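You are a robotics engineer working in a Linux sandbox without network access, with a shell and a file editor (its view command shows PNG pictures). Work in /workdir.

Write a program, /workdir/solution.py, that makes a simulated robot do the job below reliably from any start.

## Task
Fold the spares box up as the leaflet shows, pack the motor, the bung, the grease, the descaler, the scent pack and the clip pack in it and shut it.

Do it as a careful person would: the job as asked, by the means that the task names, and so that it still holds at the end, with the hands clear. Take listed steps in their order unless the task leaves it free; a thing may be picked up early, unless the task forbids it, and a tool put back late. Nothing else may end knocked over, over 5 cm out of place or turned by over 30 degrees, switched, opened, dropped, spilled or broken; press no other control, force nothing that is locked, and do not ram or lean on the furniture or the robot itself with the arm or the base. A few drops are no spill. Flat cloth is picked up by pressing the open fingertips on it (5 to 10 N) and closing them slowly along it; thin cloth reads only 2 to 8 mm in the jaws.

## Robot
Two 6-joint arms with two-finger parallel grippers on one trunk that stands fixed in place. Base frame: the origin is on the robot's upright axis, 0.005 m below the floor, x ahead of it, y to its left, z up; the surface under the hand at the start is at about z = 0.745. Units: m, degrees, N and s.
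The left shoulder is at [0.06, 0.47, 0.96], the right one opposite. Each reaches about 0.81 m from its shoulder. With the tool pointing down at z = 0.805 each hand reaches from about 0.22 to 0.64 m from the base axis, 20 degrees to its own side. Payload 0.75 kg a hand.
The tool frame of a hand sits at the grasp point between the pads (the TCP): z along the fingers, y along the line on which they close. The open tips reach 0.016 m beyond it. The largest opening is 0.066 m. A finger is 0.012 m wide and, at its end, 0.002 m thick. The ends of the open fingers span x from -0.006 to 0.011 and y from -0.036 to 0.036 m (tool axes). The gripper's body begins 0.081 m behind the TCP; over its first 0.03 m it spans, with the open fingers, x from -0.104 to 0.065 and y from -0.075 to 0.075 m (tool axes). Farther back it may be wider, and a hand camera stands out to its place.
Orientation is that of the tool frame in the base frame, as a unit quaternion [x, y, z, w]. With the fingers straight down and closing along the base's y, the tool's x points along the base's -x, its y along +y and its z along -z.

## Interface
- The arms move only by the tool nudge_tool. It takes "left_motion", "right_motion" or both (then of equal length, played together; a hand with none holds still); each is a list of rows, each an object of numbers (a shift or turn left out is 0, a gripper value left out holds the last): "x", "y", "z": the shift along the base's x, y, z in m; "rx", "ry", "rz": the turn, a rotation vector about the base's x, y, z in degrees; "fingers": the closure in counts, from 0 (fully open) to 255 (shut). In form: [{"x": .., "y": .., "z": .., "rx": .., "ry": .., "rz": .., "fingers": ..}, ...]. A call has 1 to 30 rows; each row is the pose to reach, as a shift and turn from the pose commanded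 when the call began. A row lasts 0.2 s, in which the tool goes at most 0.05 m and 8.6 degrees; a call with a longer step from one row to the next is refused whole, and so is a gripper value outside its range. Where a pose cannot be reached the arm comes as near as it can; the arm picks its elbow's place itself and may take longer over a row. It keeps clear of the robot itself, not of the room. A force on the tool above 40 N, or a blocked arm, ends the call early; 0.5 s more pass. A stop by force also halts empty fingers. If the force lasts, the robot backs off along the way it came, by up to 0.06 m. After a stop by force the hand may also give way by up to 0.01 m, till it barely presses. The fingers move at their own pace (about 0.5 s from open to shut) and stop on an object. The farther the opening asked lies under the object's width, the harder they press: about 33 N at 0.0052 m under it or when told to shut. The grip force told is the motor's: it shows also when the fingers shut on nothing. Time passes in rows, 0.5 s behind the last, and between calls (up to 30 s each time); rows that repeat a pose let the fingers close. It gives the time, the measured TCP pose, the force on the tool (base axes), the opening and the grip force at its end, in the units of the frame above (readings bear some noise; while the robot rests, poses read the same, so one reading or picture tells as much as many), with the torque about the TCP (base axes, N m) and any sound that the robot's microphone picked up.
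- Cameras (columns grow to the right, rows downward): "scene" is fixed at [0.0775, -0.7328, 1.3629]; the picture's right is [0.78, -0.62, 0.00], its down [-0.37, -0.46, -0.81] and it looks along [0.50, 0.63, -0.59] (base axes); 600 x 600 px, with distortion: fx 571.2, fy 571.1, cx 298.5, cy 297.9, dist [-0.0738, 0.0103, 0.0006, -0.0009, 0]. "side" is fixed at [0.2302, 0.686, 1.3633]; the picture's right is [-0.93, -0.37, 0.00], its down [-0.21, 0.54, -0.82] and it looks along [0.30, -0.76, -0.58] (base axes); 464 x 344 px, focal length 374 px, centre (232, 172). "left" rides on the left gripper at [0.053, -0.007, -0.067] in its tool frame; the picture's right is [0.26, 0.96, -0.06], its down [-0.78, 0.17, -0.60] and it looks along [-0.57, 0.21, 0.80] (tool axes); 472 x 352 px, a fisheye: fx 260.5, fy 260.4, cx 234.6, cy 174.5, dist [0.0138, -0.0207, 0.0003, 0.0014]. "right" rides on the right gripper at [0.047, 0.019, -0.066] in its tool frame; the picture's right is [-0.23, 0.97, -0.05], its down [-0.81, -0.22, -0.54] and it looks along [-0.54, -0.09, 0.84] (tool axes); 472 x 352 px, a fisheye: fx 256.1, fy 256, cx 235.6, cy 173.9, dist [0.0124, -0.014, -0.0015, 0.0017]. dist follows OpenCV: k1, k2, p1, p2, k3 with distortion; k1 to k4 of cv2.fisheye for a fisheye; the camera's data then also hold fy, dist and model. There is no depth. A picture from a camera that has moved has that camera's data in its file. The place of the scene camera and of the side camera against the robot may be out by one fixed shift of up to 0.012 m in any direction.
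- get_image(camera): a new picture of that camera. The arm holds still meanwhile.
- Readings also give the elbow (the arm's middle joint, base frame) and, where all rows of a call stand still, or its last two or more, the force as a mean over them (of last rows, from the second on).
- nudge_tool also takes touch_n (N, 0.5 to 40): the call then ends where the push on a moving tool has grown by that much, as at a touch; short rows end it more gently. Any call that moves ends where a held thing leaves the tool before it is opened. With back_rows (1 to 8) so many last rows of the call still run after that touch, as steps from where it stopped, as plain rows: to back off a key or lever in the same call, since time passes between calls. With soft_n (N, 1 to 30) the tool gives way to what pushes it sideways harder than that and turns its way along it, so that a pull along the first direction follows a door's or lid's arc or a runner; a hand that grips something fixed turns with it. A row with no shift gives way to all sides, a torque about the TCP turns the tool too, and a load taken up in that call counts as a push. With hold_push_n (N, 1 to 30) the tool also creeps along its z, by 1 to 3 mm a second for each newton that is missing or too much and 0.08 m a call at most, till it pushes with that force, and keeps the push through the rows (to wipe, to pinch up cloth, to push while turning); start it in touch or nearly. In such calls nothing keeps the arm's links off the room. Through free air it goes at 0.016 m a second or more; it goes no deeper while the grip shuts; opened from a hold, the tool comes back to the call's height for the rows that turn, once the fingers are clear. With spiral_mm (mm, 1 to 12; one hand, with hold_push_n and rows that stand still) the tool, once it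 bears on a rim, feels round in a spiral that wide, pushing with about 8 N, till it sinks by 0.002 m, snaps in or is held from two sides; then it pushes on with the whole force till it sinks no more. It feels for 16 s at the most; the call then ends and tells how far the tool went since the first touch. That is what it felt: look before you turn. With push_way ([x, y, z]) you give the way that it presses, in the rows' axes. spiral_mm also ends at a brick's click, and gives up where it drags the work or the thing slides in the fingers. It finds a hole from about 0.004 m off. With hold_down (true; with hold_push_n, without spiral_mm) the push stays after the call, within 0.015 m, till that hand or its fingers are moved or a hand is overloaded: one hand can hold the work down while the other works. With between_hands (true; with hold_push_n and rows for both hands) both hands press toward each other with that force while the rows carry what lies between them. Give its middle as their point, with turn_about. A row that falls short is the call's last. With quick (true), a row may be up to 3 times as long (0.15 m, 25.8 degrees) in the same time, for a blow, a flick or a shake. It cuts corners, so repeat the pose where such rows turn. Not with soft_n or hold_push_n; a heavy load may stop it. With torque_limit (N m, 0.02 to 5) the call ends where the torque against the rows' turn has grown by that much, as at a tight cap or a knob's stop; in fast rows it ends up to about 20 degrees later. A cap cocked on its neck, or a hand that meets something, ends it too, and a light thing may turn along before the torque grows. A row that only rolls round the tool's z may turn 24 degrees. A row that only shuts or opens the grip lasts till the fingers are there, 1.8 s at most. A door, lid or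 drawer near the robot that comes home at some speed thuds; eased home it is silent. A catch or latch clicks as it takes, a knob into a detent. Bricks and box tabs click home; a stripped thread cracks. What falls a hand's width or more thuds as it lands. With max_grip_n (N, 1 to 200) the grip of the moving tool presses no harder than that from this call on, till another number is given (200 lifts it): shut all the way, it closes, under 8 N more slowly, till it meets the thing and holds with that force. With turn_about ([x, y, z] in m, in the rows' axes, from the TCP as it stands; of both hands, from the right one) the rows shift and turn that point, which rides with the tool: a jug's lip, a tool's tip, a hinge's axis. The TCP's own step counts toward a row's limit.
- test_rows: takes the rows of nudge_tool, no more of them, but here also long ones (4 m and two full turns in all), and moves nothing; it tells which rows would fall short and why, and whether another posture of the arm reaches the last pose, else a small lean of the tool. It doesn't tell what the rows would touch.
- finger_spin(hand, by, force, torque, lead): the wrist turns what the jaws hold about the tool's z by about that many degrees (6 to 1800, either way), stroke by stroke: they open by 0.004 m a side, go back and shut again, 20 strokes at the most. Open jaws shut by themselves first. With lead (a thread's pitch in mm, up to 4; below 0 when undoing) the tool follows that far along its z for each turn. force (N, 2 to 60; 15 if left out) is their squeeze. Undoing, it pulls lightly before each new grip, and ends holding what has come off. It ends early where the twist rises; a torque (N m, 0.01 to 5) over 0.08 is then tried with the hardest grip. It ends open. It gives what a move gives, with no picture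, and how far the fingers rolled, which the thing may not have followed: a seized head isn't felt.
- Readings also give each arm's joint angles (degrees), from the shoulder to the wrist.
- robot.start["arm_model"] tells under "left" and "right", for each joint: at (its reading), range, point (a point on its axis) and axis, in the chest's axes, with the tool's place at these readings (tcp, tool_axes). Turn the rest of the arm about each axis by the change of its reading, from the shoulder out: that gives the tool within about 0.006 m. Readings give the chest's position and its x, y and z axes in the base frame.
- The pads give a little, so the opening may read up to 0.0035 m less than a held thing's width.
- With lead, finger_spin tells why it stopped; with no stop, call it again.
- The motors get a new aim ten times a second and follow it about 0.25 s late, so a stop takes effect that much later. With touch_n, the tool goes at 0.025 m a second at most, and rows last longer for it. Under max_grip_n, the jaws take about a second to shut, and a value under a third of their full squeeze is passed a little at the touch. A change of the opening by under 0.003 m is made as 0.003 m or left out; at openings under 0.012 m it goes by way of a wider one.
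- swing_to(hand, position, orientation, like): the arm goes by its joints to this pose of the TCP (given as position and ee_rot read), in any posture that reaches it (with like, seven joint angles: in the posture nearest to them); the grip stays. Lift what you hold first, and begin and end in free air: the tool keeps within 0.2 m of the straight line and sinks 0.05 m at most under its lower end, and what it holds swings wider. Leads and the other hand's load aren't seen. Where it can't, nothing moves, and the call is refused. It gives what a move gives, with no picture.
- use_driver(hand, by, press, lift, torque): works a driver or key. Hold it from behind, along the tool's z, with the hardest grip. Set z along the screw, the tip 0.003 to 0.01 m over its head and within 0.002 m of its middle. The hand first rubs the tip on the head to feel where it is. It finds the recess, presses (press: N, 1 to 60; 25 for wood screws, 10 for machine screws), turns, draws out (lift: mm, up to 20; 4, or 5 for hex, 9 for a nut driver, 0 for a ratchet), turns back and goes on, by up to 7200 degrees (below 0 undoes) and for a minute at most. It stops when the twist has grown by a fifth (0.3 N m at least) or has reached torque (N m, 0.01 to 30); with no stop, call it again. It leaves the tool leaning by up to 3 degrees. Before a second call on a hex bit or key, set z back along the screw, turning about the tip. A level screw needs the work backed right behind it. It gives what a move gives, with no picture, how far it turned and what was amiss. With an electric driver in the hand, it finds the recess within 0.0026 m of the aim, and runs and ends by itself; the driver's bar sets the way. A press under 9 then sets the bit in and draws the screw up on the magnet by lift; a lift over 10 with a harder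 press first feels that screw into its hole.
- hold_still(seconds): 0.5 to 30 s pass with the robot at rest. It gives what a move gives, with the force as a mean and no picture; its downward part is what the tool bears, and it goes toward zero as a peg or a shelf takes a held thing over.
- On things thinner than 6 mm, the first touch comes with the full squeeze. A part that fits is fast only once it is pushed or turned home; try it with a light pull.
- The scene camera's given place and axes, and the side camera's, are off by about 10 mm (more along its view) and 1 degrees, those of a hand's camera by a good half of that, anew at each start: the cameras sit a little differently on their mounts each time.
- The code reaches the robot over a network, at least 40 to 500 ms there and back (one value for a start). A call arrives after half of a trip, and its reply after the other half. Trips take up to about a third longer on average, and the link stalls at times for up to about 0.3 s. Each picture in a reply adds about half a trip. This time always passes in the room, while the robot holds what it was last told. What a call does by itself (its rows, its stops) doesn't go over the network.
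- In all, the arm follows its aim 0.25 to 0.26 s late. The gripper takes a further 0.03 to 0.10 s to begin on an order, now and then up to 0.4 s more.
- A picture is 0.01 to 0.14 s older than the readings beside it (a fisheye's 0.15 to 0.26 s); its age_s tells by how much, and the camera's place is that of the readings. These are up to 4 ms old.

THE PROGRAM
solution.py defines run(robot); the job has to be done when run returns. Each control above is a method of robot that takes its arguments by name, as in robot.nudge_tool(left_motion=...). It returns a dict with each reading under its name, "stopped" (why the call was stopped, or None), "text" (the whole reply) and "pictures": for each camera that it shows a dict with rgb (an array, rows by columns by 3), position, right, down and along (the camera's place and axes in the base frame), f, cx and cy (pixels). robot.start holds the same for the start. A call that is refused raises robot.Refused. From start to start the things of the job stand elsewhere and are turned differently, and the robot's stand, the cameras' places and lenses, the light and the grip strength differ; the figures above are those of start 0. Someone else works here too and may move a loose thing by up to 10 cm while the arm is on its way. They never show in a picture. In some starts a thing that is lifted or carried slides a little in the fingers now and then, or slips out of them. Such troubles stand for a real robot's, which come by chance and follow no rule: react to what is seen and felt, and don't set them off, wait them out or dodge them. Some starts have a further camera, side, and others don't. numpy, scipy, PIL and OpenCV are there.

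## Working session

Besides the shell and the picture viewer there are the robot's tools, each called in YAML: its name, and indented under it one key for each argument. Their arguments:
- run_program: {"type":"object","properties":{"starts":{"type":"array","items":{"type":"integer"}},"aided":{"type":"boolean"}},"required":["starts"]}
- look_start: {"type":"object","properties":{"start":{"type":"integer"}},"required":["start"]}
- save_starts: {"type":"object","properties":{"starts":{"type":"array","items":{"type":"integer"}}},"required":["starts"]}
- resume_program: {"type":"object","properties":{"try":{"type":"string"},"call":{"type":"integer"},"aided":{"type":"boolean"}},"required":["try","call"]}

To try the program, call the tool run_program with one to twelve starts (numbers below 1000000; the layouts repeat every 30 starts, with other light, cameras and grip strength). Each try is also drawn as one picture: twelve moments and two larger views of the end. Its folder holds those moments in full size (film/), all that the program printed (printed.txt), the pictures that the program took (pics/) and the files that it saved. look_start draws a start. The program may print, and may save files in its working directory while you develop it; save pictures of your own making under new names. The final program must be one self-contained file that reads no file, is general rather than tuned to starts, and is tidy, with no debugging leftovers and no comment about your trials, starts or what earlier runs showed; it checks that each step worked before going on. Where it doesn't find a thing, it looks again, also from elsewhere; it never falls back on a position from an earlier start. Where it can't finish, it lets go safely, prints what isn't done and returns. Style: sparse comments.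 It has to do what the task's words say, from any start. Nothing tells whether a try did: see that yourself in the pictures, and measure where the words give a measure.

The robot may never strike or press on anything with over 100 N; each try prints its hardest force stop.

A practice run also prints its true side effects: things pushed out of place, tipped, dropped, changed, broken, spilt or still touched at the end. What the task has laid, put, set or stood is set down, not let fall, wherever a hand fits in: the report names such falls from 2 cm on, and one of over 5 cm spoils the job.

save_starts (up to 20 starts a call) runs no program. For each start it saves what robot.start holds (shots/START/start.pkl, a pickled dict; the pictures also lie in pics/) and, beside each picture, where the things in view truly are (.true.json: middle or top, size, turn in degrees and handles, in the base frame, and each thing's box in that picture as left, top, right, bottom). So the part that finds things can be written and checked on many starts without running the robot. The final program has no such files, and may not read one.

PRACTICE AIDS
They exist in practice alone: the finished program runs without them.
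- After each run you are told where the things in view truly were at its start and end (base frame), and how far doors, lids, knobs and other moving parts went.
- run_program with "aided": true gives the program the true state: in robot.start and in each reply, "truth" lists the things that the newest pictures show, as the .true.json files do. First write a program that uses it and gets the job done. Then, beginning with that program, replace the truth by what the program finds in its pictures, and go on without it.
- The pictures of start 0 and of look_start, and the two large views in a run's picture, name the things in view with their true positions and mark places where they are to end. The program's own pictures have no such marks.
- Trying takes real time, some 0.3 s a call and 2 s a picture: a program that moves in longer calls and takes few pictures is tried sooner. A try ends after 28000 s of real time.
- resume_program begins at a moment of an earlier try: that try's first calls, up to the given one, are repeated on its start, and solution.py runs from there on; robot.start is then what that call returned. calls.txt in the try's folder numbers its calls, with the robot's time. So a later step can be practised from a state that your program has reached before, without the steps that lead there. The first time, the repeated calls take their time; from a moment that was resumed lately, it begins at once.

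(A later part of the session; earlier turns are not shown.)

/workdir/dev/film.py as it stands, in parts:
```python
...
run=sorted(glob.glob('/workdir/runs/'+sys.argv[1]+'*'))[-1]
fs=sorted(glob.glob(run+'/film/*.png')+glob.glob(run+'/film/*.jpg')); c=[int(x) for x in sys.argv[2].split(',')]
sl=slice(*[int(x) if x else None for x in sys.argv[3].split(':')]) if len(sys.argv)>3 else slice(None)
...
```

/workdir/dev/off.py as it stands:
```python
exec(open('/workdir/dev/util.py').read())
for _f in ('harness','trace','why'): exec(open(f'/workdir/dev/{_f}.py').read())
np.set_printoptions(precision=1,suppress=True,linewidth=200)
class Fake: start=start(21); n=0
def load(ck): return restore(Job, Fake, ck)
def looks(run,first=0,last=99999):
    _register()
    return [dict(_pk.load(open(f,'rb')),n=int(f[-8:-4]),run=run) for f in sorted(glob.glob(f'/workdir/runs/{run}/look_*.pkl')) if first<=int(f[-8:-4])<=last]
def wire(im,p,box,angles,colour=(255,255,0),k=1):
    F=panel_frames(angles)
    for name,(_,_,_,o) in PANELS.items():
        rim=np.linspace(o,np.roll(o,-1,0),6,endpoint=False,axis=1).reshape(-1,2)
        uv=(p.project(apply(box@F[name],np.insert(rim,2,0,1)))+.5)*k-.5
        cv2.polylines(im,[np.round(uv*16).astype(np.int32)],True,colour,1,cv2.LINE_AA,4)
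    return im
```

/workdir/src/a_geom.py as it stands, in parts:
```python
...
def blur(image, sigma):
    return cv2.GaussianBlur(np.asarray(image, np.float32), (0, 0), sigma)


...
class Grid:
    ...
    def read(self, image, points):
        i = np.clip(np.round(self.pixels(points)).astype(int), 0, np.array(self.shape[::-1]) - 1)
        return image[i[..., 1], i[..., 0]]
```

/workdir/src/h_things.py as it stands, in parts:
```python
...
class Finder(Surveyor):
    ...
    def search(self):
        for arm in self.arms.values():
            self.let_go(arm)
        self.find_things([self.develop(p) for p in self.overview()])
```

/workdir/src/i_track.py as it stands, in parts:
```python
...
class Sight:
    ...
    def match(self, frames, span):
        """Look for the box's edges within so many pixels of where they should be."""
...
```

run_program:
  starts: [113,114,115,116,117,118,119,120]

```text
start 113: the program ran to its end; ended at 2219 s after 797 calls; force stops 0; side effects: none; picture: runs/086_start113/film.png
truly, at the start (base frame, m): spares box middle [0.337, -0.086, 0.734], turned 7.0 degrees; motor middle [0.293, -0.505, 0.747], turned 94.0 degrees; spares box inside top [0.337, -0.085, 0.736], turned 7.0 degrees; bung middle [0.404, -0.372, 0.744], turned 96.0 degrees; grease middle [0.456, 0.309, 0.744], turned -158.0 degrees; descaler middle [0.534, -0.458, 0.743], turned 132.0 degrees; scent pack middle [0.328, 0.304, 0.746], turned 31.0 degrees; clip pack middle [0.579, 0.149, 0.741], turned 6.0 degrees; spares box right lid wing middle [0.416, 0.138, 0.734], turned to 0.0 degrees (shut 90.0, open 0.0); spares box right back ear middle [0.44, 0.034, 0.734], turned to 0.0 degrees (shut 90.0, open 0.0); spares box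 lid middle [0.311, 0.121, 0.734], turned to -0.0 degrees (shut 90.0, open 0.0); spares box back wall middle [0.324, 0.02, 0.734], turned to -0.0 degrees (shut 90.0, open 0.0); spares box lid flap middle [0.299, 0.218, 0.734], turned to 0.0 degrees (shut 90.0, open 0.0); spares box inner wall middle [0.357, -0.25, 0.734], turned to -0.0 degrees (shut 90.0, open 0.0); spares box right side middle [0.453, -0.072, 0.734], turned to 0.0 degrees (shut 90.0, open 0.0); spares box wall top middle [0.354, -0.221, 0.734], turned to -0.0 degrees (shut 90.0, open 0.0)
truly, at the end (base frame, m): spares box middle [0.397, 0.005, 0.734], turned 2.0 degrees; spares box inside top [0.397, 0.007, 0.736], turned 2.0 degrees; bung middle [0.451, 0.038, 0.747], turned -98.0 degrees; grease middle [0.345, 0.034, 0.747], turned 169.0 degrees; scent pack middle [0.454, -0.019, 0.749], turned -88.0 degrees; clip pack middle [0.348, -0.021, 0.744], turned -88.0 degrees; spares box wall top middle [0.399, -0.074, 0.786], turned to 84.6 degrees (shut 90.0, open 0.0); spares box back wall middle [0.395, 0.088, 0.76], turned to 87.4 degrees (shut 90.0, open 0.0); spares box left back ear middle [0.331, 0.082, 0.76], turned to 89.9 degrees (shut 90.0, open 0.0); spares box left front ear middle [0.336, -0.075, 0.76], turned to 89.6 degrees (shut 90.0, open 0.0); spares box front wall middle [0.399, -0.077, 0.76], turned to 89.5 degrees (shut 90.0, open 0.0); spares box lid flap middle [0.399, -0.065, 0.769], turned to 88.6 degrees (shut 90.0, open 0.0); spares box inner wall middle [0.399, -0.07, 0.761], turned to 94.5 degrees (shut 90.0, open 0.0); spares box right back ear middle [0.458, 0.085, 0.76], turned to 89.7 degrees (shut 90.0, open 0.0); spares box right front ear middle [0.461, -0.072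, 0.76], turned to 89.6 degrees (shut 90.0, open 0.0); spares box lid middle [0.397, 0.012, 0.788], turned to 90.8 degrees (shut 90.0, open 0.0)
truly, parts that move: spares box right lid wing turns from 90 (shut) to 0 (open) degrees: 0 at the start, -0.3 to 162 on the way, 92.2 at the end; spares box right back ear turns from 90 (shut) to 0 (open) degrees: 0 at the start, -17.2 to 164.5 on the way, 89.7 at the end; spares box lid turns from 90 (shut) to 0 (open) degrees: -0 at the start, -1.9 to 90.8 on the way, 90.8 at the end; spares box back wall turns from 90 (shut) to 0 (open) degrees: -0 at the start, -0 to 90.5 on the way, 87.4 at the end; spares box lid flap turns from 90 (shut) to 0 (open) degrees: 0 at the start, 0 to 134.6 on the way, 88.6 at the end; spares box inner wall turns from 90 (shut) to 0 (open) degrees: -0 at the start, -0 to 110.1 on the way, 94.5 at the end; spares box right side turns from 90 (shut) to 0 (open) degrees: 0 at the start, 0 to 142.9 on the way, 88.9 at the end; spares box wall top turns from 90 (shut) to 0 (open) degrees: -0 at the start, -0 to 96.9 on the way, 84.6 at the end
While packing the motor: the motor is not where it was
While packing the motor: stopped in row 12 (right hand): the held thing left the tool; the commanded pose is now the measured one
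While packing the motor: the motor is not where it was
While packing the motor: stopped in row 4 (right hand): the held thing left the tool; the commanded pose is now the measured one
The box is folded, packed and shut.

start 114: the program ran to its end; ended at 1861 s after 711 calls; force stops 0; side effects: none; picture: runs/086_start114/film.png
truly, at the start (base frame, m): spares box middle [0.437, -0.119, 0.742], turned -10.0 degrees; motor middle [0.462, -0.403, 0.755], turned -5.0 degrees; spares box inside top [0.437, -0.117, 0.744], turned -10.0 degrees; bung middle [0.362, 0.244, 0.752], turned 30.0 degrees; grease middle [0.525, -0.364, 0.752], turned 64.0 degrees; descaler middle [0.639, -0.251, 0.752], turned 25.0 degrees; scent pack middle [0.597, 0.292, 0.754], turned -149.0 degrees; clip pack middle [0.501, 0.389, 0.749], turned 25.0 degrees; spares box left lid wing middle [0.369, 0.109, 0.742], turned to 0.0 degrees (shut 90.0, open 0.0); spares box lid flap middle [0.49, 0.183, 0.742], turned to 0.0 degrees (shut 90.0, open 0.0); spares box lid middle [0.473, 0.087, 0.742], turned to 0.0 degrees (shut 90.0, open 0.0); spares box left back ear middle [0.34, 0.006, 0.742], turned to 0.0 degrees (shut 90.0, open 0.0); spares box back wall middle [0.456, -0.013, 0.742], turned to -0.0 degrees (shut 90.0, open 0.0); spares box right lid wing middle [0.579, 0.072, 0.742], turned to 0.0 degrees (shut 90.0, open 0.0); spares box right back ear middle [0.571, -0.034, 0.742], turned to 0.0 degrees (shut 90.0, open 0.0); spares box left side middle [0.322, -0.099, 0.742], turned to 0.0 degrees (shut 90.0, open 0.0)
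truly, at the end (base frame, m): spares box middle [0.416, 0.002, 0.742], turned 0.0 degrees; motor middle [0.418, 0.045, 0.758], turned -169.0 degrees; spares box inside top [0.416, 0.003, 0.744], turned 0.0 degrees; bung middle [0.472, 0.032, 0.755], turned 149.0 degrees; grease middle [0.364, 0.03, 0.755], turned -56.0 degrees; descaler middle [0.42, -0.021, 0.755], turned 89.0 degrees; scent pack middle [0.471, -0.025, 0.757], turned 91.0 degrees; clip pack middle [0.369, -0.025, 0.752], turned 91.0 degrees; spares box left back ear middle [0.352, 0.08, 0.768], turned to 89.4 degrees (shut 90.0, open 0.0); spares box wall top middle [0.416, -0.077, 0.794], turned to 85.3 degrees (shut 90.0, open 0.0); spares box back wall middle [0.415, 0.084, 0.768], turned to 87.5 degrees (shut 90.0, open 0.0); spares box left front ear middle [0.354, -0.077, 0.768], turned to 89.6 degrees (shut 90.0, open 0.0); spares box front wall middle [0.416, -0.08, 0.768], turned to 89.5 degrees (shut 90.0, open 0.0); spares box lid flap middle [0.416, -0.068, 0.775], turned to 88.0 degrees (shut 90.0, open 0.0); spares box inner wall middle [0.416, -0.073, 0.769], turned to 93.8 degrees (shut 90.0, open 0.0); spares box right back ear middle [0.478, 0.081, 0.768], turned to 89.5 degrees (shut 90.0, open 0.0)
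truly, parts that move: spares box left lid wing turns from 90 (shut) to 0 (open) degrees: 0 at the start, 0 to 162.5 on the way, 92.4 at the end; spares box lid flap turns from 90 (shut) to 0 (open) degrees: 0 at the start, 0 to 134 on the way, 88 at the end; spares box lid turns from 90 (shut) to 0 (open) degrees: 0 at the start, -1.4 to 91.6 on the way, 91.6 at the end; spares box left back ear turns from 90 (shut) to 0 (open) degrees: 0 at the start, -27.9 to 163.9 on the way, 89.4 at the end; spares box back wall turns from 90 (shut) to 0 (open) degrees: -0 at the start, -0 to 90.5 on the way, 87.5 at the end; spares box right lid wing turns from 90 (shut) to 0 (open) degrees: 0 at the start, -0.8 to 158.3 on the way, 89.9 at the end; spares box right back ear turns from 90 (shut) to 0 (open) degrees: 0 at the start, -12.9 to 164.5 on the way, 89.5 at the end; spares box left side turns from 90 (shut) to 0 (open) degrees: 0 at the start, 0 to 146.9 on the way, 89.4 at the end
While finding the box: the right camera did not make out the flat box
The box is folded, packed and shut.

start 115: the program ran to its end; ended at 2064 s after 808 calls; force stops 1, the hardest at 46 N; side effects: none; picture: runs/086_start115/film.png
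truly, at the start (base frame, m): spares box middle [0.455, 0.069, 0.738], turned 52.0 degrees; motor middle [0.262, 0.44, 0.751], turned 167.0 degrees; spares box inside top [0.454, 0.07, 0.739], turned 52.0 degrees; bung middle [0.44, -0.232, 0.747], turned 78.0 degrees; grease middle [0.742, -0.339, 0.748], turned 161.0 degrees; descaler middle [0.574, -0.341, 0.747], turned 121.0 degrees; scent pack middle [0.466, 0.423, 0.75], turned -132.0 degrees; clip pack middle [0.546, 0.314, 0.745], turned -85.0 degrees; spares box lid middle [0.291, 0.199, 0.738], turned to -0.0 degrees (shut 90.0, open 0.0); spares box right lid wing middle [0.354, 0.284, 0.738], turned to 0.0 degrees (shut 90.0, open 0.0); spares box back wall middle [0.371, 0.135, 0.738], turned to -0.0 degrees (shut 90.0, open 0.0); spares box right back ear middle [0.444, 0.227, 0.738], turned to 0.0 degrees (shut 90.0, open 0.0); spares box lid flap middle [0.214, 0.259, 0.738], turned to 0.0 degrees (shut 90.0, open 0.0); spares box left side middle [0.382, -0.023, 0.738], turned to 0.0 degrees (shut 90.0, open 0.0); spares box left lid wing middle [0.222, 0.117, 0.738], turned to 0.0 degrees (shut 90.0, open 0.0); spares box left front ear middle [0.467, -0.09, 0.738], turned to -0.0 degrees (shut 90.0, open 0.0)
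truly, at the end (base frame, m): spares box middle [0.397, -0.006, 0.738], turned -2.0 degrees; motor middle [0.402, 0.04, 0.754], turned -14.0 degrees; spares box inside top [0.397, -0.005, 0.739], turned -2.0 degrees; bung middle [0.454, 0.023, 0.75], turned -4.0 degrees; grease middle [0.348, 0.023, 0.751], turned 137.0 degrees; scent pack middle [0.444, -0.031, 0.753], turned -91.0 degrees; clip pack middle [0.349, -0.031, 0.748], turned -91.0 degrees; spares box wall top middle [0.394, -0.085, 0.789], turned to 84.5 degrees (shut 90.0, open 0.0); spares box front wall middle [0.394, -0.088, 0.763], turned to 89.5 degrees (shut 90.0, open 0.0); spares box left front ear middle [0.332, -0.082, 0.764], turned to 89.6 degrees (shut 90.0, open 0.0); spares box inner wall middle [0.394, -0.081, 0.764], turned to 94.7 degrees (shut 90.0, open 0.0); spares box lid flap middle [0.394, -0.076, 0.766], turned to 86.8 degrees (shut 90.0, open 0.0); spares box left back ear middle [0.337, 0.074, 0.764], turned to 89.4 degrees (shut 90.0, open 0.0); spares box right front ear middle [0.456, -0.087, 0.764], turned to 89.6 degrees (shut 90.0, open 0.0); spares box back wall middle [0.4, 0.076, 0.763], turned to 87.6 degrees (shut 90.0, open 0.0); spares box right back ear middle [0.463, 0.07, 0.764], turned to 89.4 degrees (shut 90.0, open 0.0)
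truly, parts that move: spares box lid turns from 90 (shut) to 0 (open) degrees: -0 at the start, -2 to 93 on the way, 92.9 at the end; spares box right lid wing turns from 90 (shut) to 0 (open) degrees: 0 at the start, 0 to 161.4 on the way, 92 at the end; spares box back wall turns from 90 (shut) to 0 (open) degrees: -0 at the start, -0.5 to 90.5 on the way, 87.6 at the end; spares box right back ear turns from 90 (shut) to 0 (open) degrees: 0 at the start, -12.3 to 164 on the way, 89.4 at the end; spares box lid flap turns from 90 (shut) to 0 (open) degrees: 0 at the start, -0.5 to 133.8 on the way, 86.8 at the end; spares box left side turns from 90 (shut) to 0 (open) degrees: 0 at the start, 0 to 146.5 on the way, 89.5 at the end; spares box left lid wing turns from 90 (shut) to 0 (open) degrees: 0 at the start, -0.6 to 163.5 on the way, 95.4 at the end; spares box left front ear turns from 90 (shut) to 0 (open) degrees: -0 at the start, -25 to 154.1 on the way, 89.6 at the end
While packing the scent pack: stopped in row 4 (left hand): the held thing left the tool; the commanded pose is now the measured one
While creasing the wings: stopped in row 2 (left hand): the force on the tool passed its limit at 46 N (the readings are from after the stop); the commanded pose is now the measured one
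The box is folded, packed and shut.

start 116: the program ran to its end; ended at 1995 s after 725 calls; force stops 0; side effects: none; picture: runs/086_start116/film.png
truly, at the start (base frame, m): spares box middle [0.471, -0.003, 0.744], turned 11.0 degrees; motor middle [0.394, -0.465, 0.758], turned 177.0 degrees; spares box inside top [0.471, -0.001, 0.746], turned 11.0 degrees; bung middle [0.464, 0.45, 0.754], turned 58.0 degrees; grease middle [0.595, -0.412, 0.754], turned 17.0 degrees; descaler middle [0.414, 0.372, 0.754], turned -141.0 degrees; scent pack middle [0.349, -0.378, 0.755], turned -87.0 degrees; clip pack middle [0.659, 0.315, 0.752], turned -171.0 degrees; spares box left front ear middle [0.377, -0.131, 0.744], turned to -0.0 degrees (shut 90.0, open 0.0); spares box wall top middle [0.497, -0.136, 0.744], turned to -0.0 degrees (shut 90.0, open 0.0); spares box inner wall middle [0.503, -0.164, 0.744], turned to -0.0 degrees (shut 90.0, open 0.0); spares box front wall middle [0.492, -0.108, 0.744], turned to -0.0 degrees (shut 90.0, open 0.0); spares box left side middle [0.356, -0.025, 0.744], turned to 0.0 degrees (shut 90.0, open 0.0); spares box left lid wing middle [0.326, 0.186, 0.744], turned to 0.0 degrees (shut 90.0, open 0.0); spares box left back ear middle [0.336, 0.08, 0.744], turned to 0.0 degrees (shut 90.0, open 0.0); spares box right front ear middle [0.607, -0.086, 0.744], turned to -0.0 degrees (shut 90.0, open 0.0)
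truly, at the end (base frame, m): spares box middle [0.414, 0.015, 0.744], turned 4.0 degrees; motor middle [0.413, 0.062, 0.761], turned 24.0 degrees; spares box inside top [0.414, 0.017, 0.746], turned 4.0 degrees; bung middle [0.466, 0.052, 0.757], turned -131.0 degrees; grease middle [0.363, 0.029, 0.757], turned 20.0 degrees; descaler middle [0.413, 0.002, 0.757], turned -89.0 degrees; scent pack middle [0.47, -0.009, 0.758], turned 94.0 degrees; clip pack middle [0.413, 0.004, 0.777], turned -85.0 degrees; spares box back wall middle [0.408, 0.098, 0.77], turned to 87.5 degrees (shut 90.0, open 0.0); spares box left back ear middle [0.346, 0.089, 0.77], turned to 89.7 degrees (shut 90.0, open 0.0); spares box wall top middle [0.42, -0.063, 0.796], turned to 80.8 degrees (shut 90.0, open 0.0); spares box right back ear middle [0.472, 0.098, 0.77], turned to 89.6 degrees (shut 90.0, open 0.0); spares box left front ear middle [0.357, -0.067, 0.77], turned to 89.6 degrees (shut 90.0, open 0.0); spares box front wall middle [0.42, -0.066, 0.77], turned to 89.5 degrees (shut 90.0, open 0.0); spares box inner wall middle [0.419, -0.059, 0.771], turned to 98.3 degrees (shut 90.0, open 0.0); spares box lid flap middle [0.419, -0.055, 0.774], turned to 87.2 degrees (shut 90.0, open 0.0)
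truly, parts that move: spares box left front ear turns from 90 (shut) to 0 (open) degrees: -0 at the start, -17.5 to 153.7 on the way, 89.6 at the end; spares box wall top turns from 90 (shut) to 0 (open) degrees: -0 at the start, -0.2 to 97.4 on the way, 80.8 at the end; spares box inner wall turns from 90 (shut) to 0 (open) degrees: -0 at the start, -0 to 108.1 on the way, 98.3 at the end; spares box front wall turns from 90 (shut) to 0 (open) degrees: -0 at the start, -2.4 to 90.7 on the way, 89.5 at the end; spares box left side turns from 90 (shut) to 0 (open) degrees: 0 at the start, 0 to 142.3 on the way, 89.5 at the end; spares box left lid wing turns from 90 (shut) to 0 (open) degrees: 0 at the start, 0 to 159.2 on the way, 90.7 at the end; spares box left back ear turns from 90 (shut) to 0 (open) degrees: 0 at the start, -16.7 to 164.3 on the way, 89.7 at the end; spares box right front ear turns from 90 (shut) to 0 (open) degrees: -0 at the start, -13.9 to 153 on the way, 89.6 at the end
While packing the motor: stopped in row 4 (right hand): the held thing left the tool; the commanded pose is now the measured one
While packing the bung: the bung is not where it was
The box is folded, packed and shut.

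start 117: the program ran to its end; ended at 1714 s after 652 calls; force stops 0; side effects: none; picture: runs/086_start117/film.png
truly, at the start (base frame, m): spares box middle [0.446, 0.0, 0.743], turned -19.0 degrees; motor middle [0.328, -0.28, 0.757], turned -156.0 degrees; spares box inside top [0.446, 0.001, 0.744], turned -19.0 degrees; bung middle [0.517, 0.531, 0.752], turned 174.0 degrees; grease middle [0.552, 0.4, 0.753], turned 17.0 degrees; descaler middle [0.456, -0.313, 0.753], turned -124.0 degrees; scent pack middle [0.412, -0.216, 0.755], turned -19.0 degrees; clip pack middle [0.34, 0.51, 0.751], turned 7.0 degrees; spares box left lid wing middle [0.415, 0.236, 0.743], turned to 0.0 degrees (shut 90.0, open 0.0); spares box lid flap middle [0.547, 0.289, 0.743], turned to 0.0 degrees (shut 90.0, open 0.0); spares box lid middle [0.514, 0.197, 0.743], turned to 0.0 degrees (shut 90.0, open 0.0); spares box left back ear middle [0.37, 0.139, 0.743], turned to 0.0 degrees (shut 90.0, open 0.0); spares box back wall middle [0.481, 0.101, 0.743], turned to -0.0 degrees (shut 90.0, open 0.0); spares box left front ear middle [0.3, -0.063, 0.743], turned to -0.0 degrees (shut 90.0, open 0.0); spares box left side middle [0.335, 0.038, 0.743], turned to 0.0 degrees (shut 90.0, open 0.0); spares box right lid wing middle [0.616, 0.165, 0.743], turned to 0.0 degrees (shut 90.0, open 0.0)
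truly, at the end (base frame, m): spares box middle [0.405, 0.011, 0.743], turned 3.0 degrees; motor middle [0.405, 0.055, 0.76], turned 120.0 degrees; spares box inside top [0.405, 0.013, 0.744], turned 3.0 degrees; bung middle [0.457, 0.043, 0.755], turned 146.0 degrees; grease middle [0.352, 0.037, 0.756], turned -25.0 degrees; descaler middle [0.408, -0.008, 0.756], turned 90.0 degrees; scent pack middle [0.456, -0.017, 0.758], turned -88.0 degrees; clip pack middle [0.357, -0.021, 0.754], turned 92.0 degrees; spares box back wall middle [0.401, 0.094, 0.768], turned to 87.4 degrees (shut 90.0, open 0.0); spares box left back ear middle [0.338, 0.086, 0.769], turned to 89.5 degrees (shut 90.0, open 0.0); spares box wall top middle [0.409, -0.067, 0.794], turned to 81.0 degrees (shut 90.0, open 0.0); spares box left front ear middle [0.346, -0.07, 0.769], turned to 89.6 degrees (shut 90.0, open 0.0); spares box front wall middle [0.409, -0.071, 0.768], turned to 89.5 degrees (shut 90.0, open 0.0); spares box right back ear middle [0.464, 0.093, 0.769], turned to 89.4 degrees (shut 90.0, open 0.0); spares box lid flap middle [0.408, -0.059, 0.776], turned to 88.2 degrees (shut 90.0, open 0.0); spares box inner wall middle [0.409, -0.064, 0.77], turned to 98.1 degrees (shut 90.0, open 0.0)
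truly, parts that move: spares box left lid wing turns from 90 (shut) to 0 (open) degrees: 0 at the start, -0.3 to 154 on the way, 87.9 at the end; spares box lid flap turns from 90 (shut) to 0 (open) degrees: 0 at the start, 0 to 134.1 on the way, 88.2 at the end; spares box lid turns from 90 (shut) to 0 (open) degrees: 0 at the start, -1.6 to 91.5 on the way, 91.3 at the end; spares box left back ear turns from 90 (shut) to 0 (open) degrees: 0 at the start, -27.9 to 163.9 on the way, 89.5 at the end; spares box back wall turns from 90 (shut) to 0 (open) degrees: -0 at the start, -0.1 to 90.5 on the way, 87.4 at the end; spares box left front ear turns from 90 (shut) to 0 (open) degrees: -0 at the start, -27.9 to 154.1 on the way, 89.6 at the end; spares box left side turns from 90 (shut) to 0 (open) degrees: 0 at the start, 0 to 146.9 on the way, 89.4 at the end; spares box right lid wing turns from 90 (shut) to 0 (open) degrees: 0 at the start, -1 to 159.9 on the way, 91.3 at the end
While turning the wings up: the jaws missed the card
The box is folded, packed and shut.

start 118: the program ran to its end; ended at 1784 s after 636 calls; force stops 0; side effects: none; picture: runs/086_start118/film.png
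truly, at the start (base frame, m): spares box middle [0.456, -0.031, 0.746], turned 24.0 degrees; motor middle [0.642, 0.147, 0.76], turned -74.0 degrees; spares box inside top [0.455, -0.029, 0.747], turned 24.0 degrees; bung middle [0.448, -0.391, 0.755], turned -16.0 degrees; grease middle [0.556, -0.319, 0.756], turned 143.0 degrees; descaler middle [0.363, -0.433, 0.755], turned 21.0 degrees; scent pack middle [0.506, 0.344, 0.758], turned 16.0 degrees; clip pack middle [0.304, 0.416, 0.753], turned 173.0 degrees; spares box left lid wing middle [0.273, 0.122, 0.746], turned to 0.0 degrees (shut 90.0, open 0.0); spares box left back ear middle [0.306, 0.021, 0.746], turned to 0.0 degrees (shut 90.0, open 0.0); spares box left front ear middle [0.392, -0.176, 0.746], turned to -0.0 degrees (shut 90.0, open 0.0); spares box left side middle [0.348, -0.077, 0.746], turned to 0.0 degrees (shut 90.0, open 0.0); spares box lid middle [0.372, 0.161, 0.746], turned to 0.0 degrees (shut 90.0, open 0.0); spares box back wall middle [0.413, 0.068, 0.746], turned to -0.0 degrees (shut 90.0, open 0.0); spares box lid flap middle [0.333, 0.251, 0.746], turned to 0.0 degrees (shut 90.0, open 0.0); spares box front wall middle [0.499, -0.129, 0.746], turned to -0.0 degrees (shut 90.0, open 0.0)
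truly, at the end (base frame, m): spares box middle [0.4, 0.0, 0.746], turned 2.0 degrees; motor middle [0.403, 0.048, 0.763], turned -177.0 degrees; spares box inside top [0.4, 0.001, 0.747], turned 2.0 degrees; bung middle [0.455, 0.032, 0.758], turned 133.0 degrees; grease middle [0.349, 0.023, 0.759], turned 12.0 degrees; descaler middle [0.404, -0.023, 0.758], turned -88.0 degrees; scent pack middle [0.453, -0.019, 0.761], turned -87.0 degrees; spares box wall top middle [0.404, -0.079, 0.797], turned to 87.2 degrees (shut 90.0, open 0.0); spares box back wall middle [0.397, 0.082, 0.772], turned to 87.6 degrees (shut 90.0, open 0.0); spares box left front ear middle [0.341, -0.081, 0.772], turned to 89.6 degrees (shut 90.0, open 0.0); spares box left back ear middle [0.334, 0.075, 0.772], turned to 90.3 degrees (shut 90.0, open 0.0); spares box front wall middle [0.404, -0.082, 0.772], turned to 89.4 degrees (shut 90.0, open 0.0); spares box inner wall middle [0.403, -0.075, 0.772], turned to 92.0 degrees (shut 90.0, open 0.0); spares box lid flap middle [0.403, -0.071, 0.777], turned to 87.6 degrees (shut 90.0, open 0.0); spares box right back ear middle [0.46, 0.08, 0.772], turned to 90.2 degrees (shut 90.0, open 0.0); spares box right front ear middle [0.466, -0.076, 0.772], turned to 89.6 degrees (shut 90.0, open 0.0)
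truly, parts that move: spares box left lid wing turns from 90 (shut) to 0 (open) degrees: 0 at the start, 0 to 161.1 on the way, 90.2 at the end; spares box left back ear turns from 90 (shut) to 0 (open) degrees: 0 at the start, -20.7 to 164.1 on the way, 90.3 at the end; spares box left front ear turns from 90 (shut) to 0 (open) degrees: -0 at the start, -21 to 153.4 on the way, 89.6 at the end; spares box left side turns from 90 (shut) to 0 (open) degrees: 0 at the start, 0 to 143.8 on the way, 89.6 at the end; spares box lid turns from 90 (shut) to 0 (open) degrees: 0 at the start, -1.5 to 92.1 on the way, 92 at the end; spares box back wall turns from 90 (shut) to 0 (open) degrees: -0 at the start, -0.2 to 90.5 on the way, 87.6 at the end; spares box lid flap turns from 90 (shut) to 0 (open) degrees: 0 at the start, 0 to 134.2 on the way, 87.6 at the end; spares box front wall turns from 90 (shut) to 0 (open) degrees: -0 at the start, -2.7 to 90.6 on the way, 89.4 at the end
The box is folded, packed and shut.

start 119: the program ran to its end; ended at 1836 s after 703 calls; force stops 0; side effects: none; picture: runs/086_start119/film.png
truly, at the start (base frame, m): spares box middle [0.388, 0.036, 0.744], turned 10.0 degrees; motor middle [0.566, 0.422, 0.757], turned -169.0 degrees; spares box inside top [0.388, 0.038, 0.745], turned 10.0 degrees; bung middle [0.359, -0.385, 0.753], turned 51.0 degrees; grease middle [0.359, 0.398, 0.754], turned 70.0 degrees; descaler middle [0.548, -0.265, 0.754], turned -168.0 degrees; scent pack middle [0.395, -0.291, 0.755], turned -154.0 degrees; clip pack middle [0.511, 0.358, 0.751], turned 176.0 degrees; spares box inner wall middle [0.416, -0.126, 0.744], turned to -0.0 degrees (shut 90.0, open 0.0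); spares box wall top middle [0.411, -0.098, 0.744], turned to -0.0 degrees (shut 90.0, open 0.0); spares box lid middle [0.353, 0.242, 0.744], turned to 0.0 degrees (shut 90.0, open 0.0); spares box front wall middle [0.406, -0.07, 0.744], turned to -0.0 degrees (shut 90.0, open 0.0); spares box back wall middle [0.37, 0.142, 0.744], turned to -0.0 degrees (shut 90.0, open 0.0); spares box left front ear middle [0.291, -0.09, 0.744], turned to -0.0 degrees (shut 90.0, open 0.0); spares box right lid wing middle [0.457, 0.264, 0.744], turned to 0.0 degrees (shut 90.0, open 0.0); spares box left lid wing middle [0.247, 0.228, 0.744], turned to 0.0 degrees (shut 90.0, open 0.0)
truly, at the end (base frame, m): spares box middle [0.406, 0.011, 0.744], turned 1.0 degrees; motor middle [0.409, 0.06, 0.76], turned -78.0 degrees; spares box inside top [0.406, 0.013, 0.745], turned 1.0 degrees; bung middle [0.463, 0.046, 0.756], turned -38.0 degrees; grease middle [0.353, 0.043, 0.757], turned 15.0 degrees; descaler middle [0.413, -0.009, 0.757], turned 87.0 degrees; scent pack middle [0.462, -0.016, 0.758], turned 91.0 degrees; clip pack middle [0.359, -0.017, 0.754], turned -89.0 degrees; spares box wall top middle [0.408, -0.068, 0.795], turned to 88.7 degrees (shut 90.0, open 0.0); spares box back wall middle [0.404, 0.093, 0.77], turned to 89.4 degrees (shut 90.0, open 0.0); spares box left back ear middle [0.341, 0.088, 0.77], turned to 89.6 degrees (shut 90.0, open 0.0); spares box left front ear middle [0.346, -0.069, 0.77], turned to 89.6 degrees (shut 90.0, open 0.0); spares box front wall middle [0.408, -0.071, 0.77], turned to 89.4 degrees (shut 90.0, open 0.0); spares box inner wall middle [0.408, -0.064, 0.77], turned to 90.5 degrees (shut 90.0, open 0.0); spares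 box lid flap middle [0.408, -0.06, 0.768], turned to 87.3 degrees (shut 90.0, open 0.0); spares box right front ear middle [0.471, -0.066, 0.77], turned to 89.6 degrees (shut 90.0, open 0.0)
truly, parts that move: spares box inner wall turns from 90 (shut) to 0 (open) degrees: -0 at the start, -0 to 108.3 on the way, 90.5 at the end; spares box wall top turns from 90 (shut) to 0 (open) degrees: -0 at the start, -0 to 97.6 on the way, 88.7 at the end; spares box lid turns from 90 (shut) to 0 (open) degrees: 0 at the start, -1.6 to 92.7 on the way, 92.7 at the end; spares box front wall turns from 90 (shut) to 0 (open) degrees: -0 at the start, -2.8 to 90.6 on the way, 89.4 at the end; spares box back wall turns from 90 (shut) to 0 (open) degrees: -0 at the start, -0.1 to 90.5 on the way, 89.4 at the end; spares box left front ear turns from 90 (shut) to 0 (open) degrees: -0 at the start, -27.9 to 153.9 on the way, 89.6 at the end; spares box right lid wing turns from 90 (shut) to 0 (open) degrees: 0 at the start, 0 to 160.3 on the way, 90.9 at the end; spares box left lid wing turns from 90 (shut) to 0 (open) degrees: 0 at the start, -0.3 to 161.4 on the way, 90.3 at the end
While packing the descaler: the descaler is not where it was
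The box is folded, packed and shut.

start 120: the program ran to its end; ended at 1942 s after 715 calls; force stops 0; side effects: none; picture: runs/086_start120/film.png
truly, at the start (base frame, m): spares box middle [0.449, -0.099, 0.746], turned -7.0 degrees; motor middle [0.711, 0.199, 0.761], turned -169.0 degrees; spares box inside top [0.449, -0.097, 0.748], turned -7.0 degrees; bung middle [0.517, -0.365, 0.756], turned -32.0 degrees; grease middle [0.347, -0.419, 0.757], turned 35.0 degrees; descaler middle [0.472, 0.325, 0.757], turned -125.0 degrees; scent pack middle [0.461, 0.253, 0.758], turned -16.0 degrees; clip pack middle [0.549, -0.453, 0.753], turned 55.0 degrees; spares box left front ear middle [0.319, -0.191, 0.746], turned to -0.0 degrees (shut 90.0, open 0.0); spares box left back ear middle [0.347, 0.022, 0.746], turned to 0.0 degrees (shut 90.0, open 0.0); spares box wall top middle [0.432, -0.234, 0.746], turned to -0.0 degrees (shut 90.0, open 0.0); spares box front wall middle [0.436, -0.205, 0.746], turned to -0.0 degrees (shut 90.0, open 0.0); spares box inner wall middle [0.428, -0.262, 0.746], turned to -0.0 degrees (shut 90.0, open 0.0); spares box left lid wing middle [0.37, 0.125, 0.746], turned to 0.0 degrees (shut 90.0, open 0.0); spares box left side middle [0.333, -0.084, 0.746], turned to 0.0 degrees (shut 90.0, open 0.0); spares box back wall middle [0.463, 0.008, 0.746], turned to -0.0 degrees (shut 90.0, open 0.0)
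truly, at the end (base frame, m): spares box middle [0.399, 0.007, 0.746], turned -1.0 degrees; motor middle [0.35, 0.031, 0.764], turned 33.0 degrees; spares box inside top [0.399, 0.009, 0.748], turned -1.0 degrees; bung middle [0.459, 0.036, 0.759], turned 123.0 degrees; grease middle [0.403, 0.049, 0.76], turned -146.0 degrees; descaler middle [0.407, -0.018, 0.76], turned -90.0 degrees; scent pack middle [0.447, -0.022, 0.761], turned 88.0 degrees; clip pack middle [0.35, -0.022, 0.756], turned 90.0 degrees; spares box wall top middle [0.398, -0.071, 0.798], turned to 80.5 degrees (shut 90.0, open 0.0); spares box left back ear middle [0.337, 0.086, 0.772], turned to 89.6 degrees (shut 90.0, open 0.0); spares box back wall middle [0.4, 0.09, 0.772], turned to 87.4 degrees (shut 90.0, open 0.0); spares box left front ear middle [0.336, -0.07, 0.772], turned to 89.6 degrees (shut 90.0, open 0.0); spares box front wall middle [0.398, -0.075, 0.772], turned to 89.5 degrees (shut 90.0, open 0.0); spares box inner wall middle [0.398, -0.067, 0.774], turned to 98.6 degrees (shut 90.0, open 0.0); spares box lid flap middle [0.399, -0.063, 0.779], turned to 88.2 degrees (shut 90.0, open 0.0); spares box right back ear middle [0.463, 0.085, 0.772], turned to 89.4 degrees (shut 90.0, open 0.0)
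truly, parts that move: spares box left front ear turns from 90 (shut) to 0 (open) degrees: -0 at the start, -27.6 to 153.3 on the way, 89.6 at the end; spares box left back ear turns from 90 (shut) to 0 (open) degrees: 0 at the start, -27.5 to 164.7 on the way, 89.6 at the end; spares box wall top turns from 90 (shut) to 0 (open) degrees: -0 at the start, -0 to 97.9 on the way, 80.5 at the end; spares box front wall turns from 90 (shut) to 0 (open) degrees: -0 at the start, -2.4 to 90.6 on the way, 89.5 at the end; spares box inner wall turns from 90 (shut) to 0 (open) degrees: -0 at the start, -0 to 108.6 on the way, 98.6 at the end; spares box left lid wing turns from 90 (shut) to 0 (open) degrees: 0 at the start, -0.2 to 156.2 on the way, 88.3 at the end; spares box left side turns from 90 (shut) to 0 (open) degrees: 0 at the start, 0 to 146.4 on the way, 89.5 at the end; spares box back wall turns from 90 (shut) to 0 (open) degrees: -0 at the start, -0.1 to 90.5 on the way, 87.4 at the end
While making room: the scent pack is not where it was
The box is folded, packed and shut.
```

View /workdir/runs/086_start113/film.png

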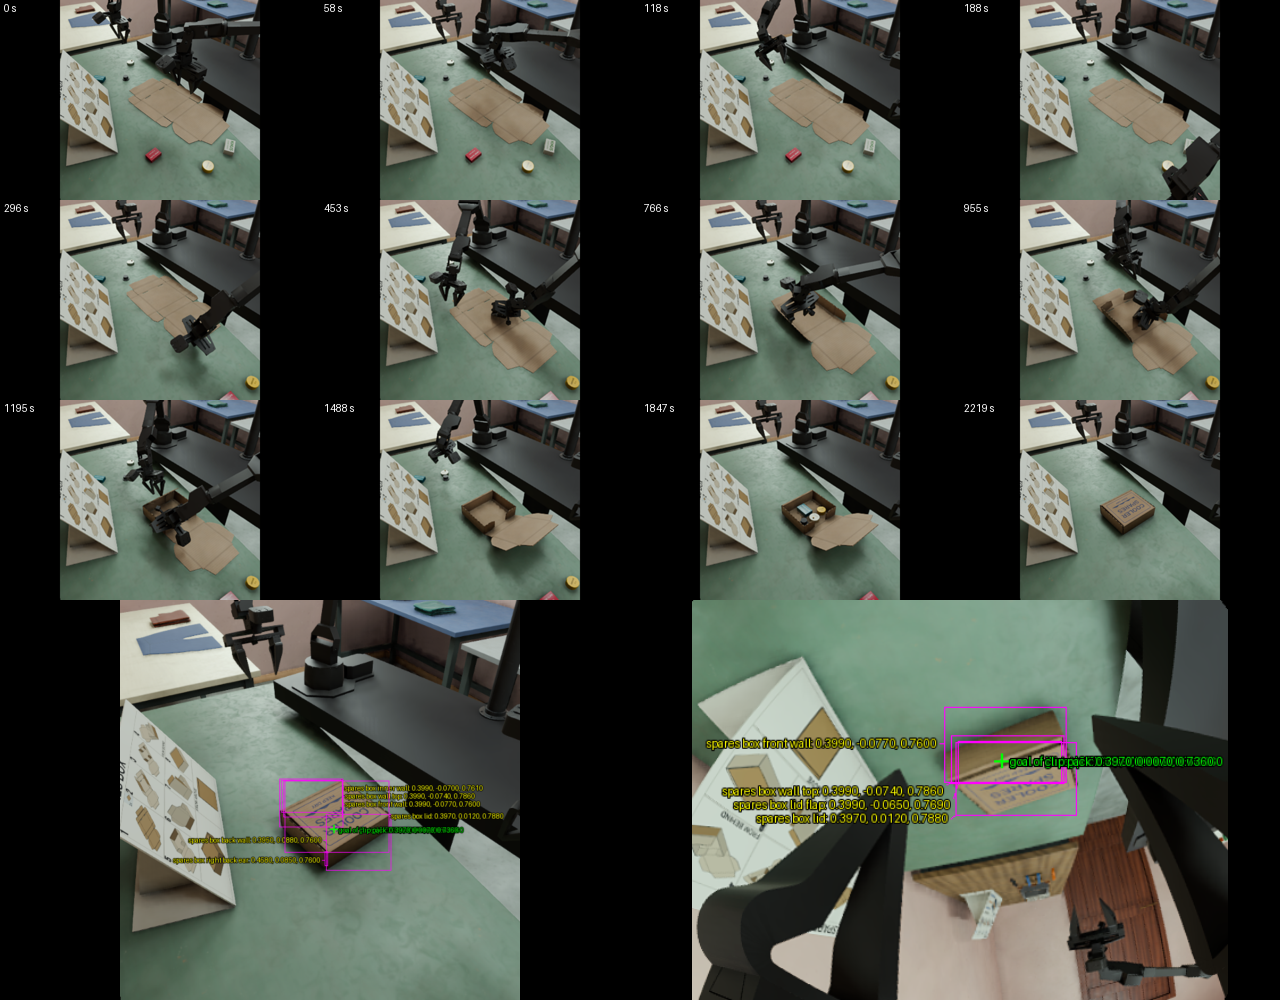

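```bash
cd /workdir && cp -r src src_old9 && cp solution.py tmp/solution_086.py && ls runs/086_start113 runs/086_start113/film && ls runs/086_start113/pics | wc -l && ls runs/086_start113/pics | tail -70 | tr '\n' ' '; cat dev/vw.py
```

```text
runs/086_start113:
calls.txt
film
film.png
pics
printed.txt
solution.py

runs/086_start113/film:
00_0s.png
01_58s.png
02_118s.png
03_188s.png
04_296s.png
05_453s.png
06_766s.png
07_955s.png
08_1195s.png
09_1488s.png
10_1847s.png
11_2219s.png
288
639_right.json 639_right.png 641_right.json 641_right.png 645_right.json 645_right.png 651_right.json 651_right.png 665_right.json 665_right.png 667_right.json 667_right.png 671_right.json 671_right.png 684_right.json 684_right.png 688_left.json 688_left.png 693_left.json 693_left.png 707_left.json 707_left.png 710_right.json 710_right.png 715_right.json 715_right.png 727_right.json 727_right.png 731_left.json 731_left.png 737_left.json 737_left.png 750_left.json 750_left.png 752_left.json 752_left.png 754_left.json 754_left.png 768_left.json 768_left.png 771_right.json 771_right.png 780_left.json 780_left.png 782_right.json 782_right.png 790_left.json 790_left.png 792_right.json 792_right.png 801_left.json 801_left.png 803_right.json 803_right.png 813_left.json 813_left.png 816_right.json 816_right.png 825_left.json 825_left.png 827_right.json 827_right.png 836_left.json 836_left.png 839_right.json 839_right.png 862_left.json 862_left.png 864_right.json 864_right.png exec(open('/workdir/dev/off.py').read())
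ims=[]
for a in sys.argv[1:]:
    run,ns=a.split(':')
    for n in ns.split(','):
      for l in looks(run,int(n.split('-')[0]),int(n.split('-')[-1])):
        im=l['picture'].rgb.copy(); cv2.putText(im,'%d %s %s'%(l['n'],l['stack'][-1],l['stack'][-1]=='view' and [brief(x) for x in l['names'] or []]),(4,14),0,.5,(255,255,0),1); ims.append(cv2.resize(im,(400,300),interpolation=cv2.INTER_AREA))
save('a',tile(ims,4))
```

```bash
cd /workdir && sed -n '660,670p' runs/086_start113/calls.txt | cut -c1-200; cat > dev/fin.py <<'P'
import sys,glob,re,cv2,numpy as np
rows=[]
for d in sorted(glob.glob('/workdir/runs/%s_*'%sys.argv[1])):
    calls=open(d+'/calls.txt').read().splitlines()
    g=[int(re.match(r'\s*(\d+)',l)[1]) for l in calls if re.search(r'max_grip_n\W+10\b',l)]
    pics=sorted(glob.glob(d+'/pics/*.png'),key=lambda p:int(p.split('/')[-1].split('_')[0]))
    p=[p for p in pics if int(p.split('/')[-1].split('_')[0])>g[-1]][0]
    a=cv2.resize(cv2.imread(p),(320,240),interpolation=cv2.INTER_AREA)
    e=cv2.imread(sorted(glob.glob(d+'/film/*.png'))[-1]); e=cv2.resize(e,(240*e.shape[1]//e.shape[0],240),interpolation=cv2.INTER_AREA)
    e=cv2.copyMakeBorder(e,0,0,0,max(0,324-e.shape[1]),0)[:,:324]
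    cv2.putText(a,d.split('start')[-1],(4,16),0,.6,(0,255,255),2); rows.append(np.hstack([a,e]))
rows+=[rows[0]*0]*(len(rows)%2)
cv2.imwrite('/workdir/tmp/fin_%s.png'%sys.argv[1],np.vstack([np.hstack(rows[i:i+2]) for i in range(0,len(rows),2)]))
P
python3 dev/fin.py 086
```

```text
660 1836.9 s nudge_tool
661 1838.0 s nudge_tool
662 1841.7 s nudge_tool
663 1841.9 s get_image
664 1846.6 s nudge_tool
665 1851.5 s nudge_tool
666 1851.7 s get_image
667 1858.8 s nudge_tool
668 1859.7 s nudge_tool
669 1860.8 s nudge_tool
670 1861.8 s nudge_toolTraceback (most recent call last):
  File "/workdir/dev/fin.py", line 7, in <module>
    p=[p for p in pics if int(p.split('/')[-1].split('_')[0])>g[-1]][0]
                                                              ~^^^^
IndexError: list index out of range
```

```bash
cd /workdir && cat > dev/fin.py <<'P'
import sys,glob,re,cv2,json,numpy as np
rows=[]
def score(p):
    im=cv2.blur(cv2.imread(p),(3,3)).astype(float)+8; b,g,r=im.transpose(2,0,1)
    red=(r>2.1*g)&(r>90)&(b>0.75*g); teal=(b>1.5*r)&(g>1.5*r)&(g>70)
    near=cv2.dilate(teal.astype(np.uint8),np.ones((121,121),np.uint8))>0
    return min((red&near).sum(),1500)+0.3*min(red.sum(),1500)
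for d in sorted(glob.glob('/workdir/runs/%s_*'%sys.argv[1])):
    pics=sorted(glob.glob(d+'/pics/*.png'),key=lambda p:int(p.split('/')[-1].split('_')[0]))[-45:]
    s=np.array([score(p) for p in pics]); p=pics[np.nonzero(s>0.6*s.max())[0][-1]]
    a=cv2.resize(cv2.imread(p),(400,300),interpolation=cv2.INTER_AREA)
    e=cv2.imread(sorted(glob.glob(d+'/film/*.png'))[-1]); e=cv2.resize(e,(300*e.shape[1]//e.shape[0],300),interpolation=cv2.INTER_AREA)
    o=max(0,(e.shape[1]-300)//2); e=e[:,o:o+300]
    cv2.putText(a,d.split('start')[-1],(4,16),0,.6,(0,255,255),2); rows.append(np.hstack([a,e]))
rows+=[rows[0]*0]*(len(rows)%2)
cv2.imwrite('/workdir/tmp/fin_%s.png'%sys.argv[1],np.vstack([np.hstack(rows[i:i+2]) for i in range(0,len(rows),2)]))
P
python3 dev/fin.py 086
```

```text
(no output)
```

View /workdir/tmp/fin_086.png

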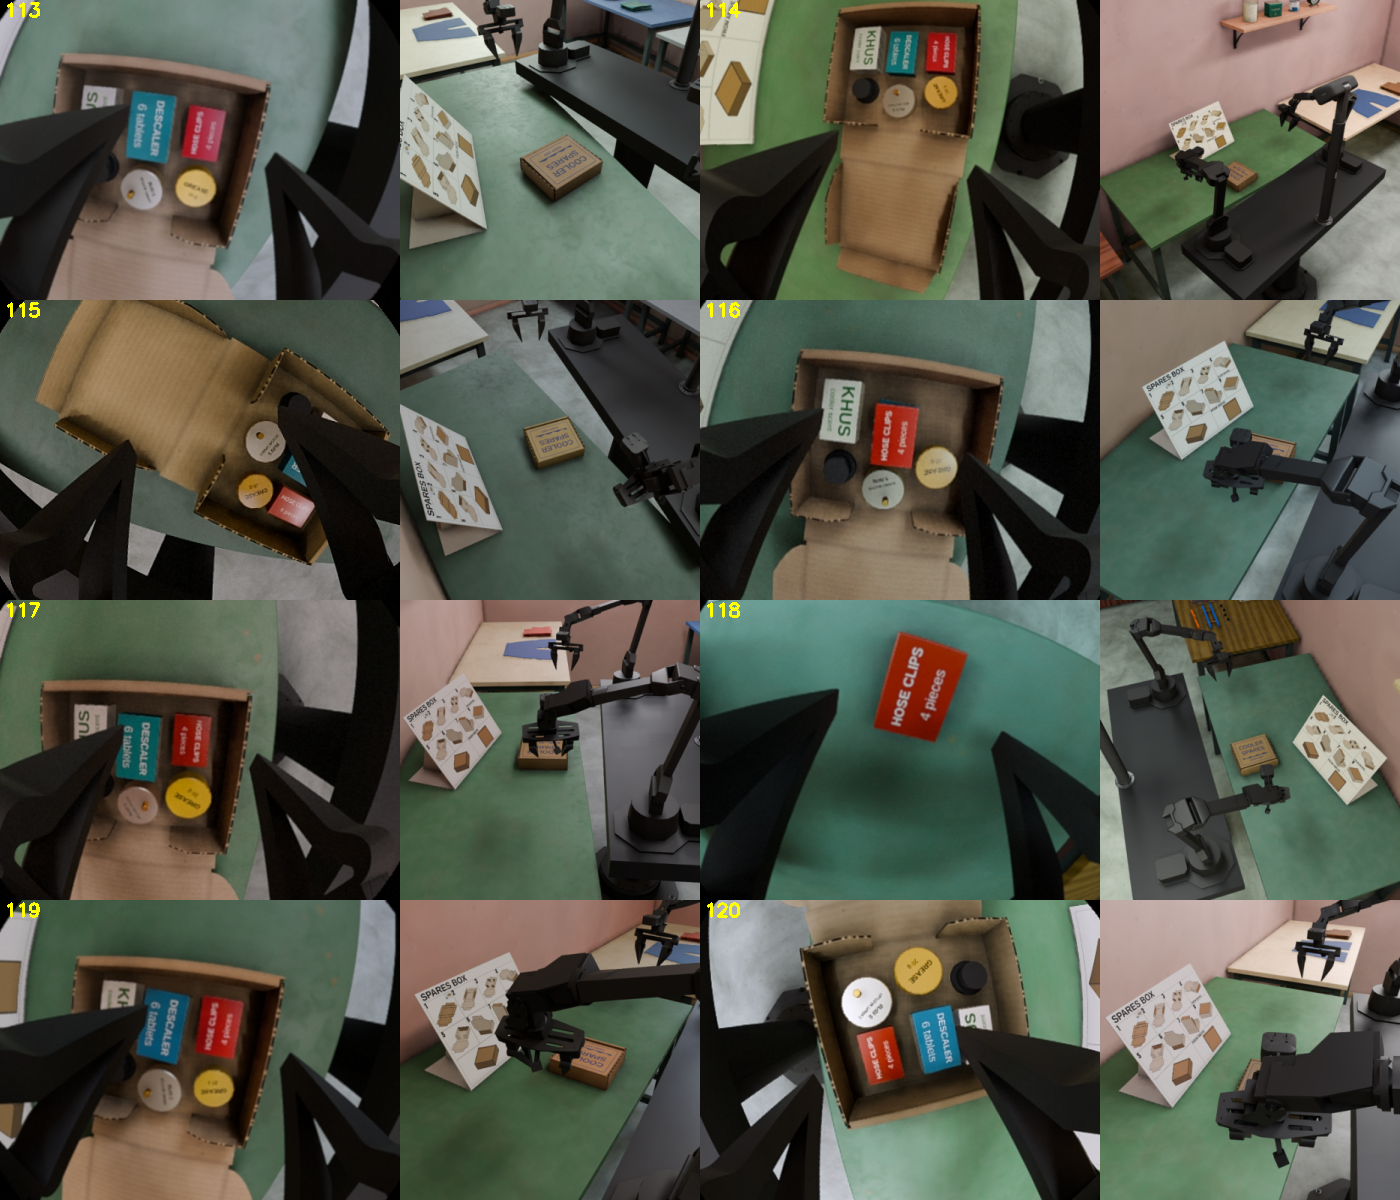

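```bash
cd /workdir && cmp solution.py tmp/solution_086.py && python3 - <<'P'
import glob,cv2,numpy as np
pics=sorted(glob.glob('runs/086_start118/pics/*.png'),key=lambda p:int(p.split('/')[-1].split('_')[0]))[-24:]
ims=[]
for p in pics[::2]:
    a=cv2.resize(cv2.imread(p),(300,224),interpolation=cv2.INTER_AREA); cv2.putText(a,p.split('/')[-1][:-4],(4,16),0,.5,(0,255,255),1); ims.append(a)
cv2.imwrite('tmp/c118.png',np.vstack([np.hstack(ims[i:i+4]) for i in range(0,12,4)]))
P
```

```text
(no output)
```

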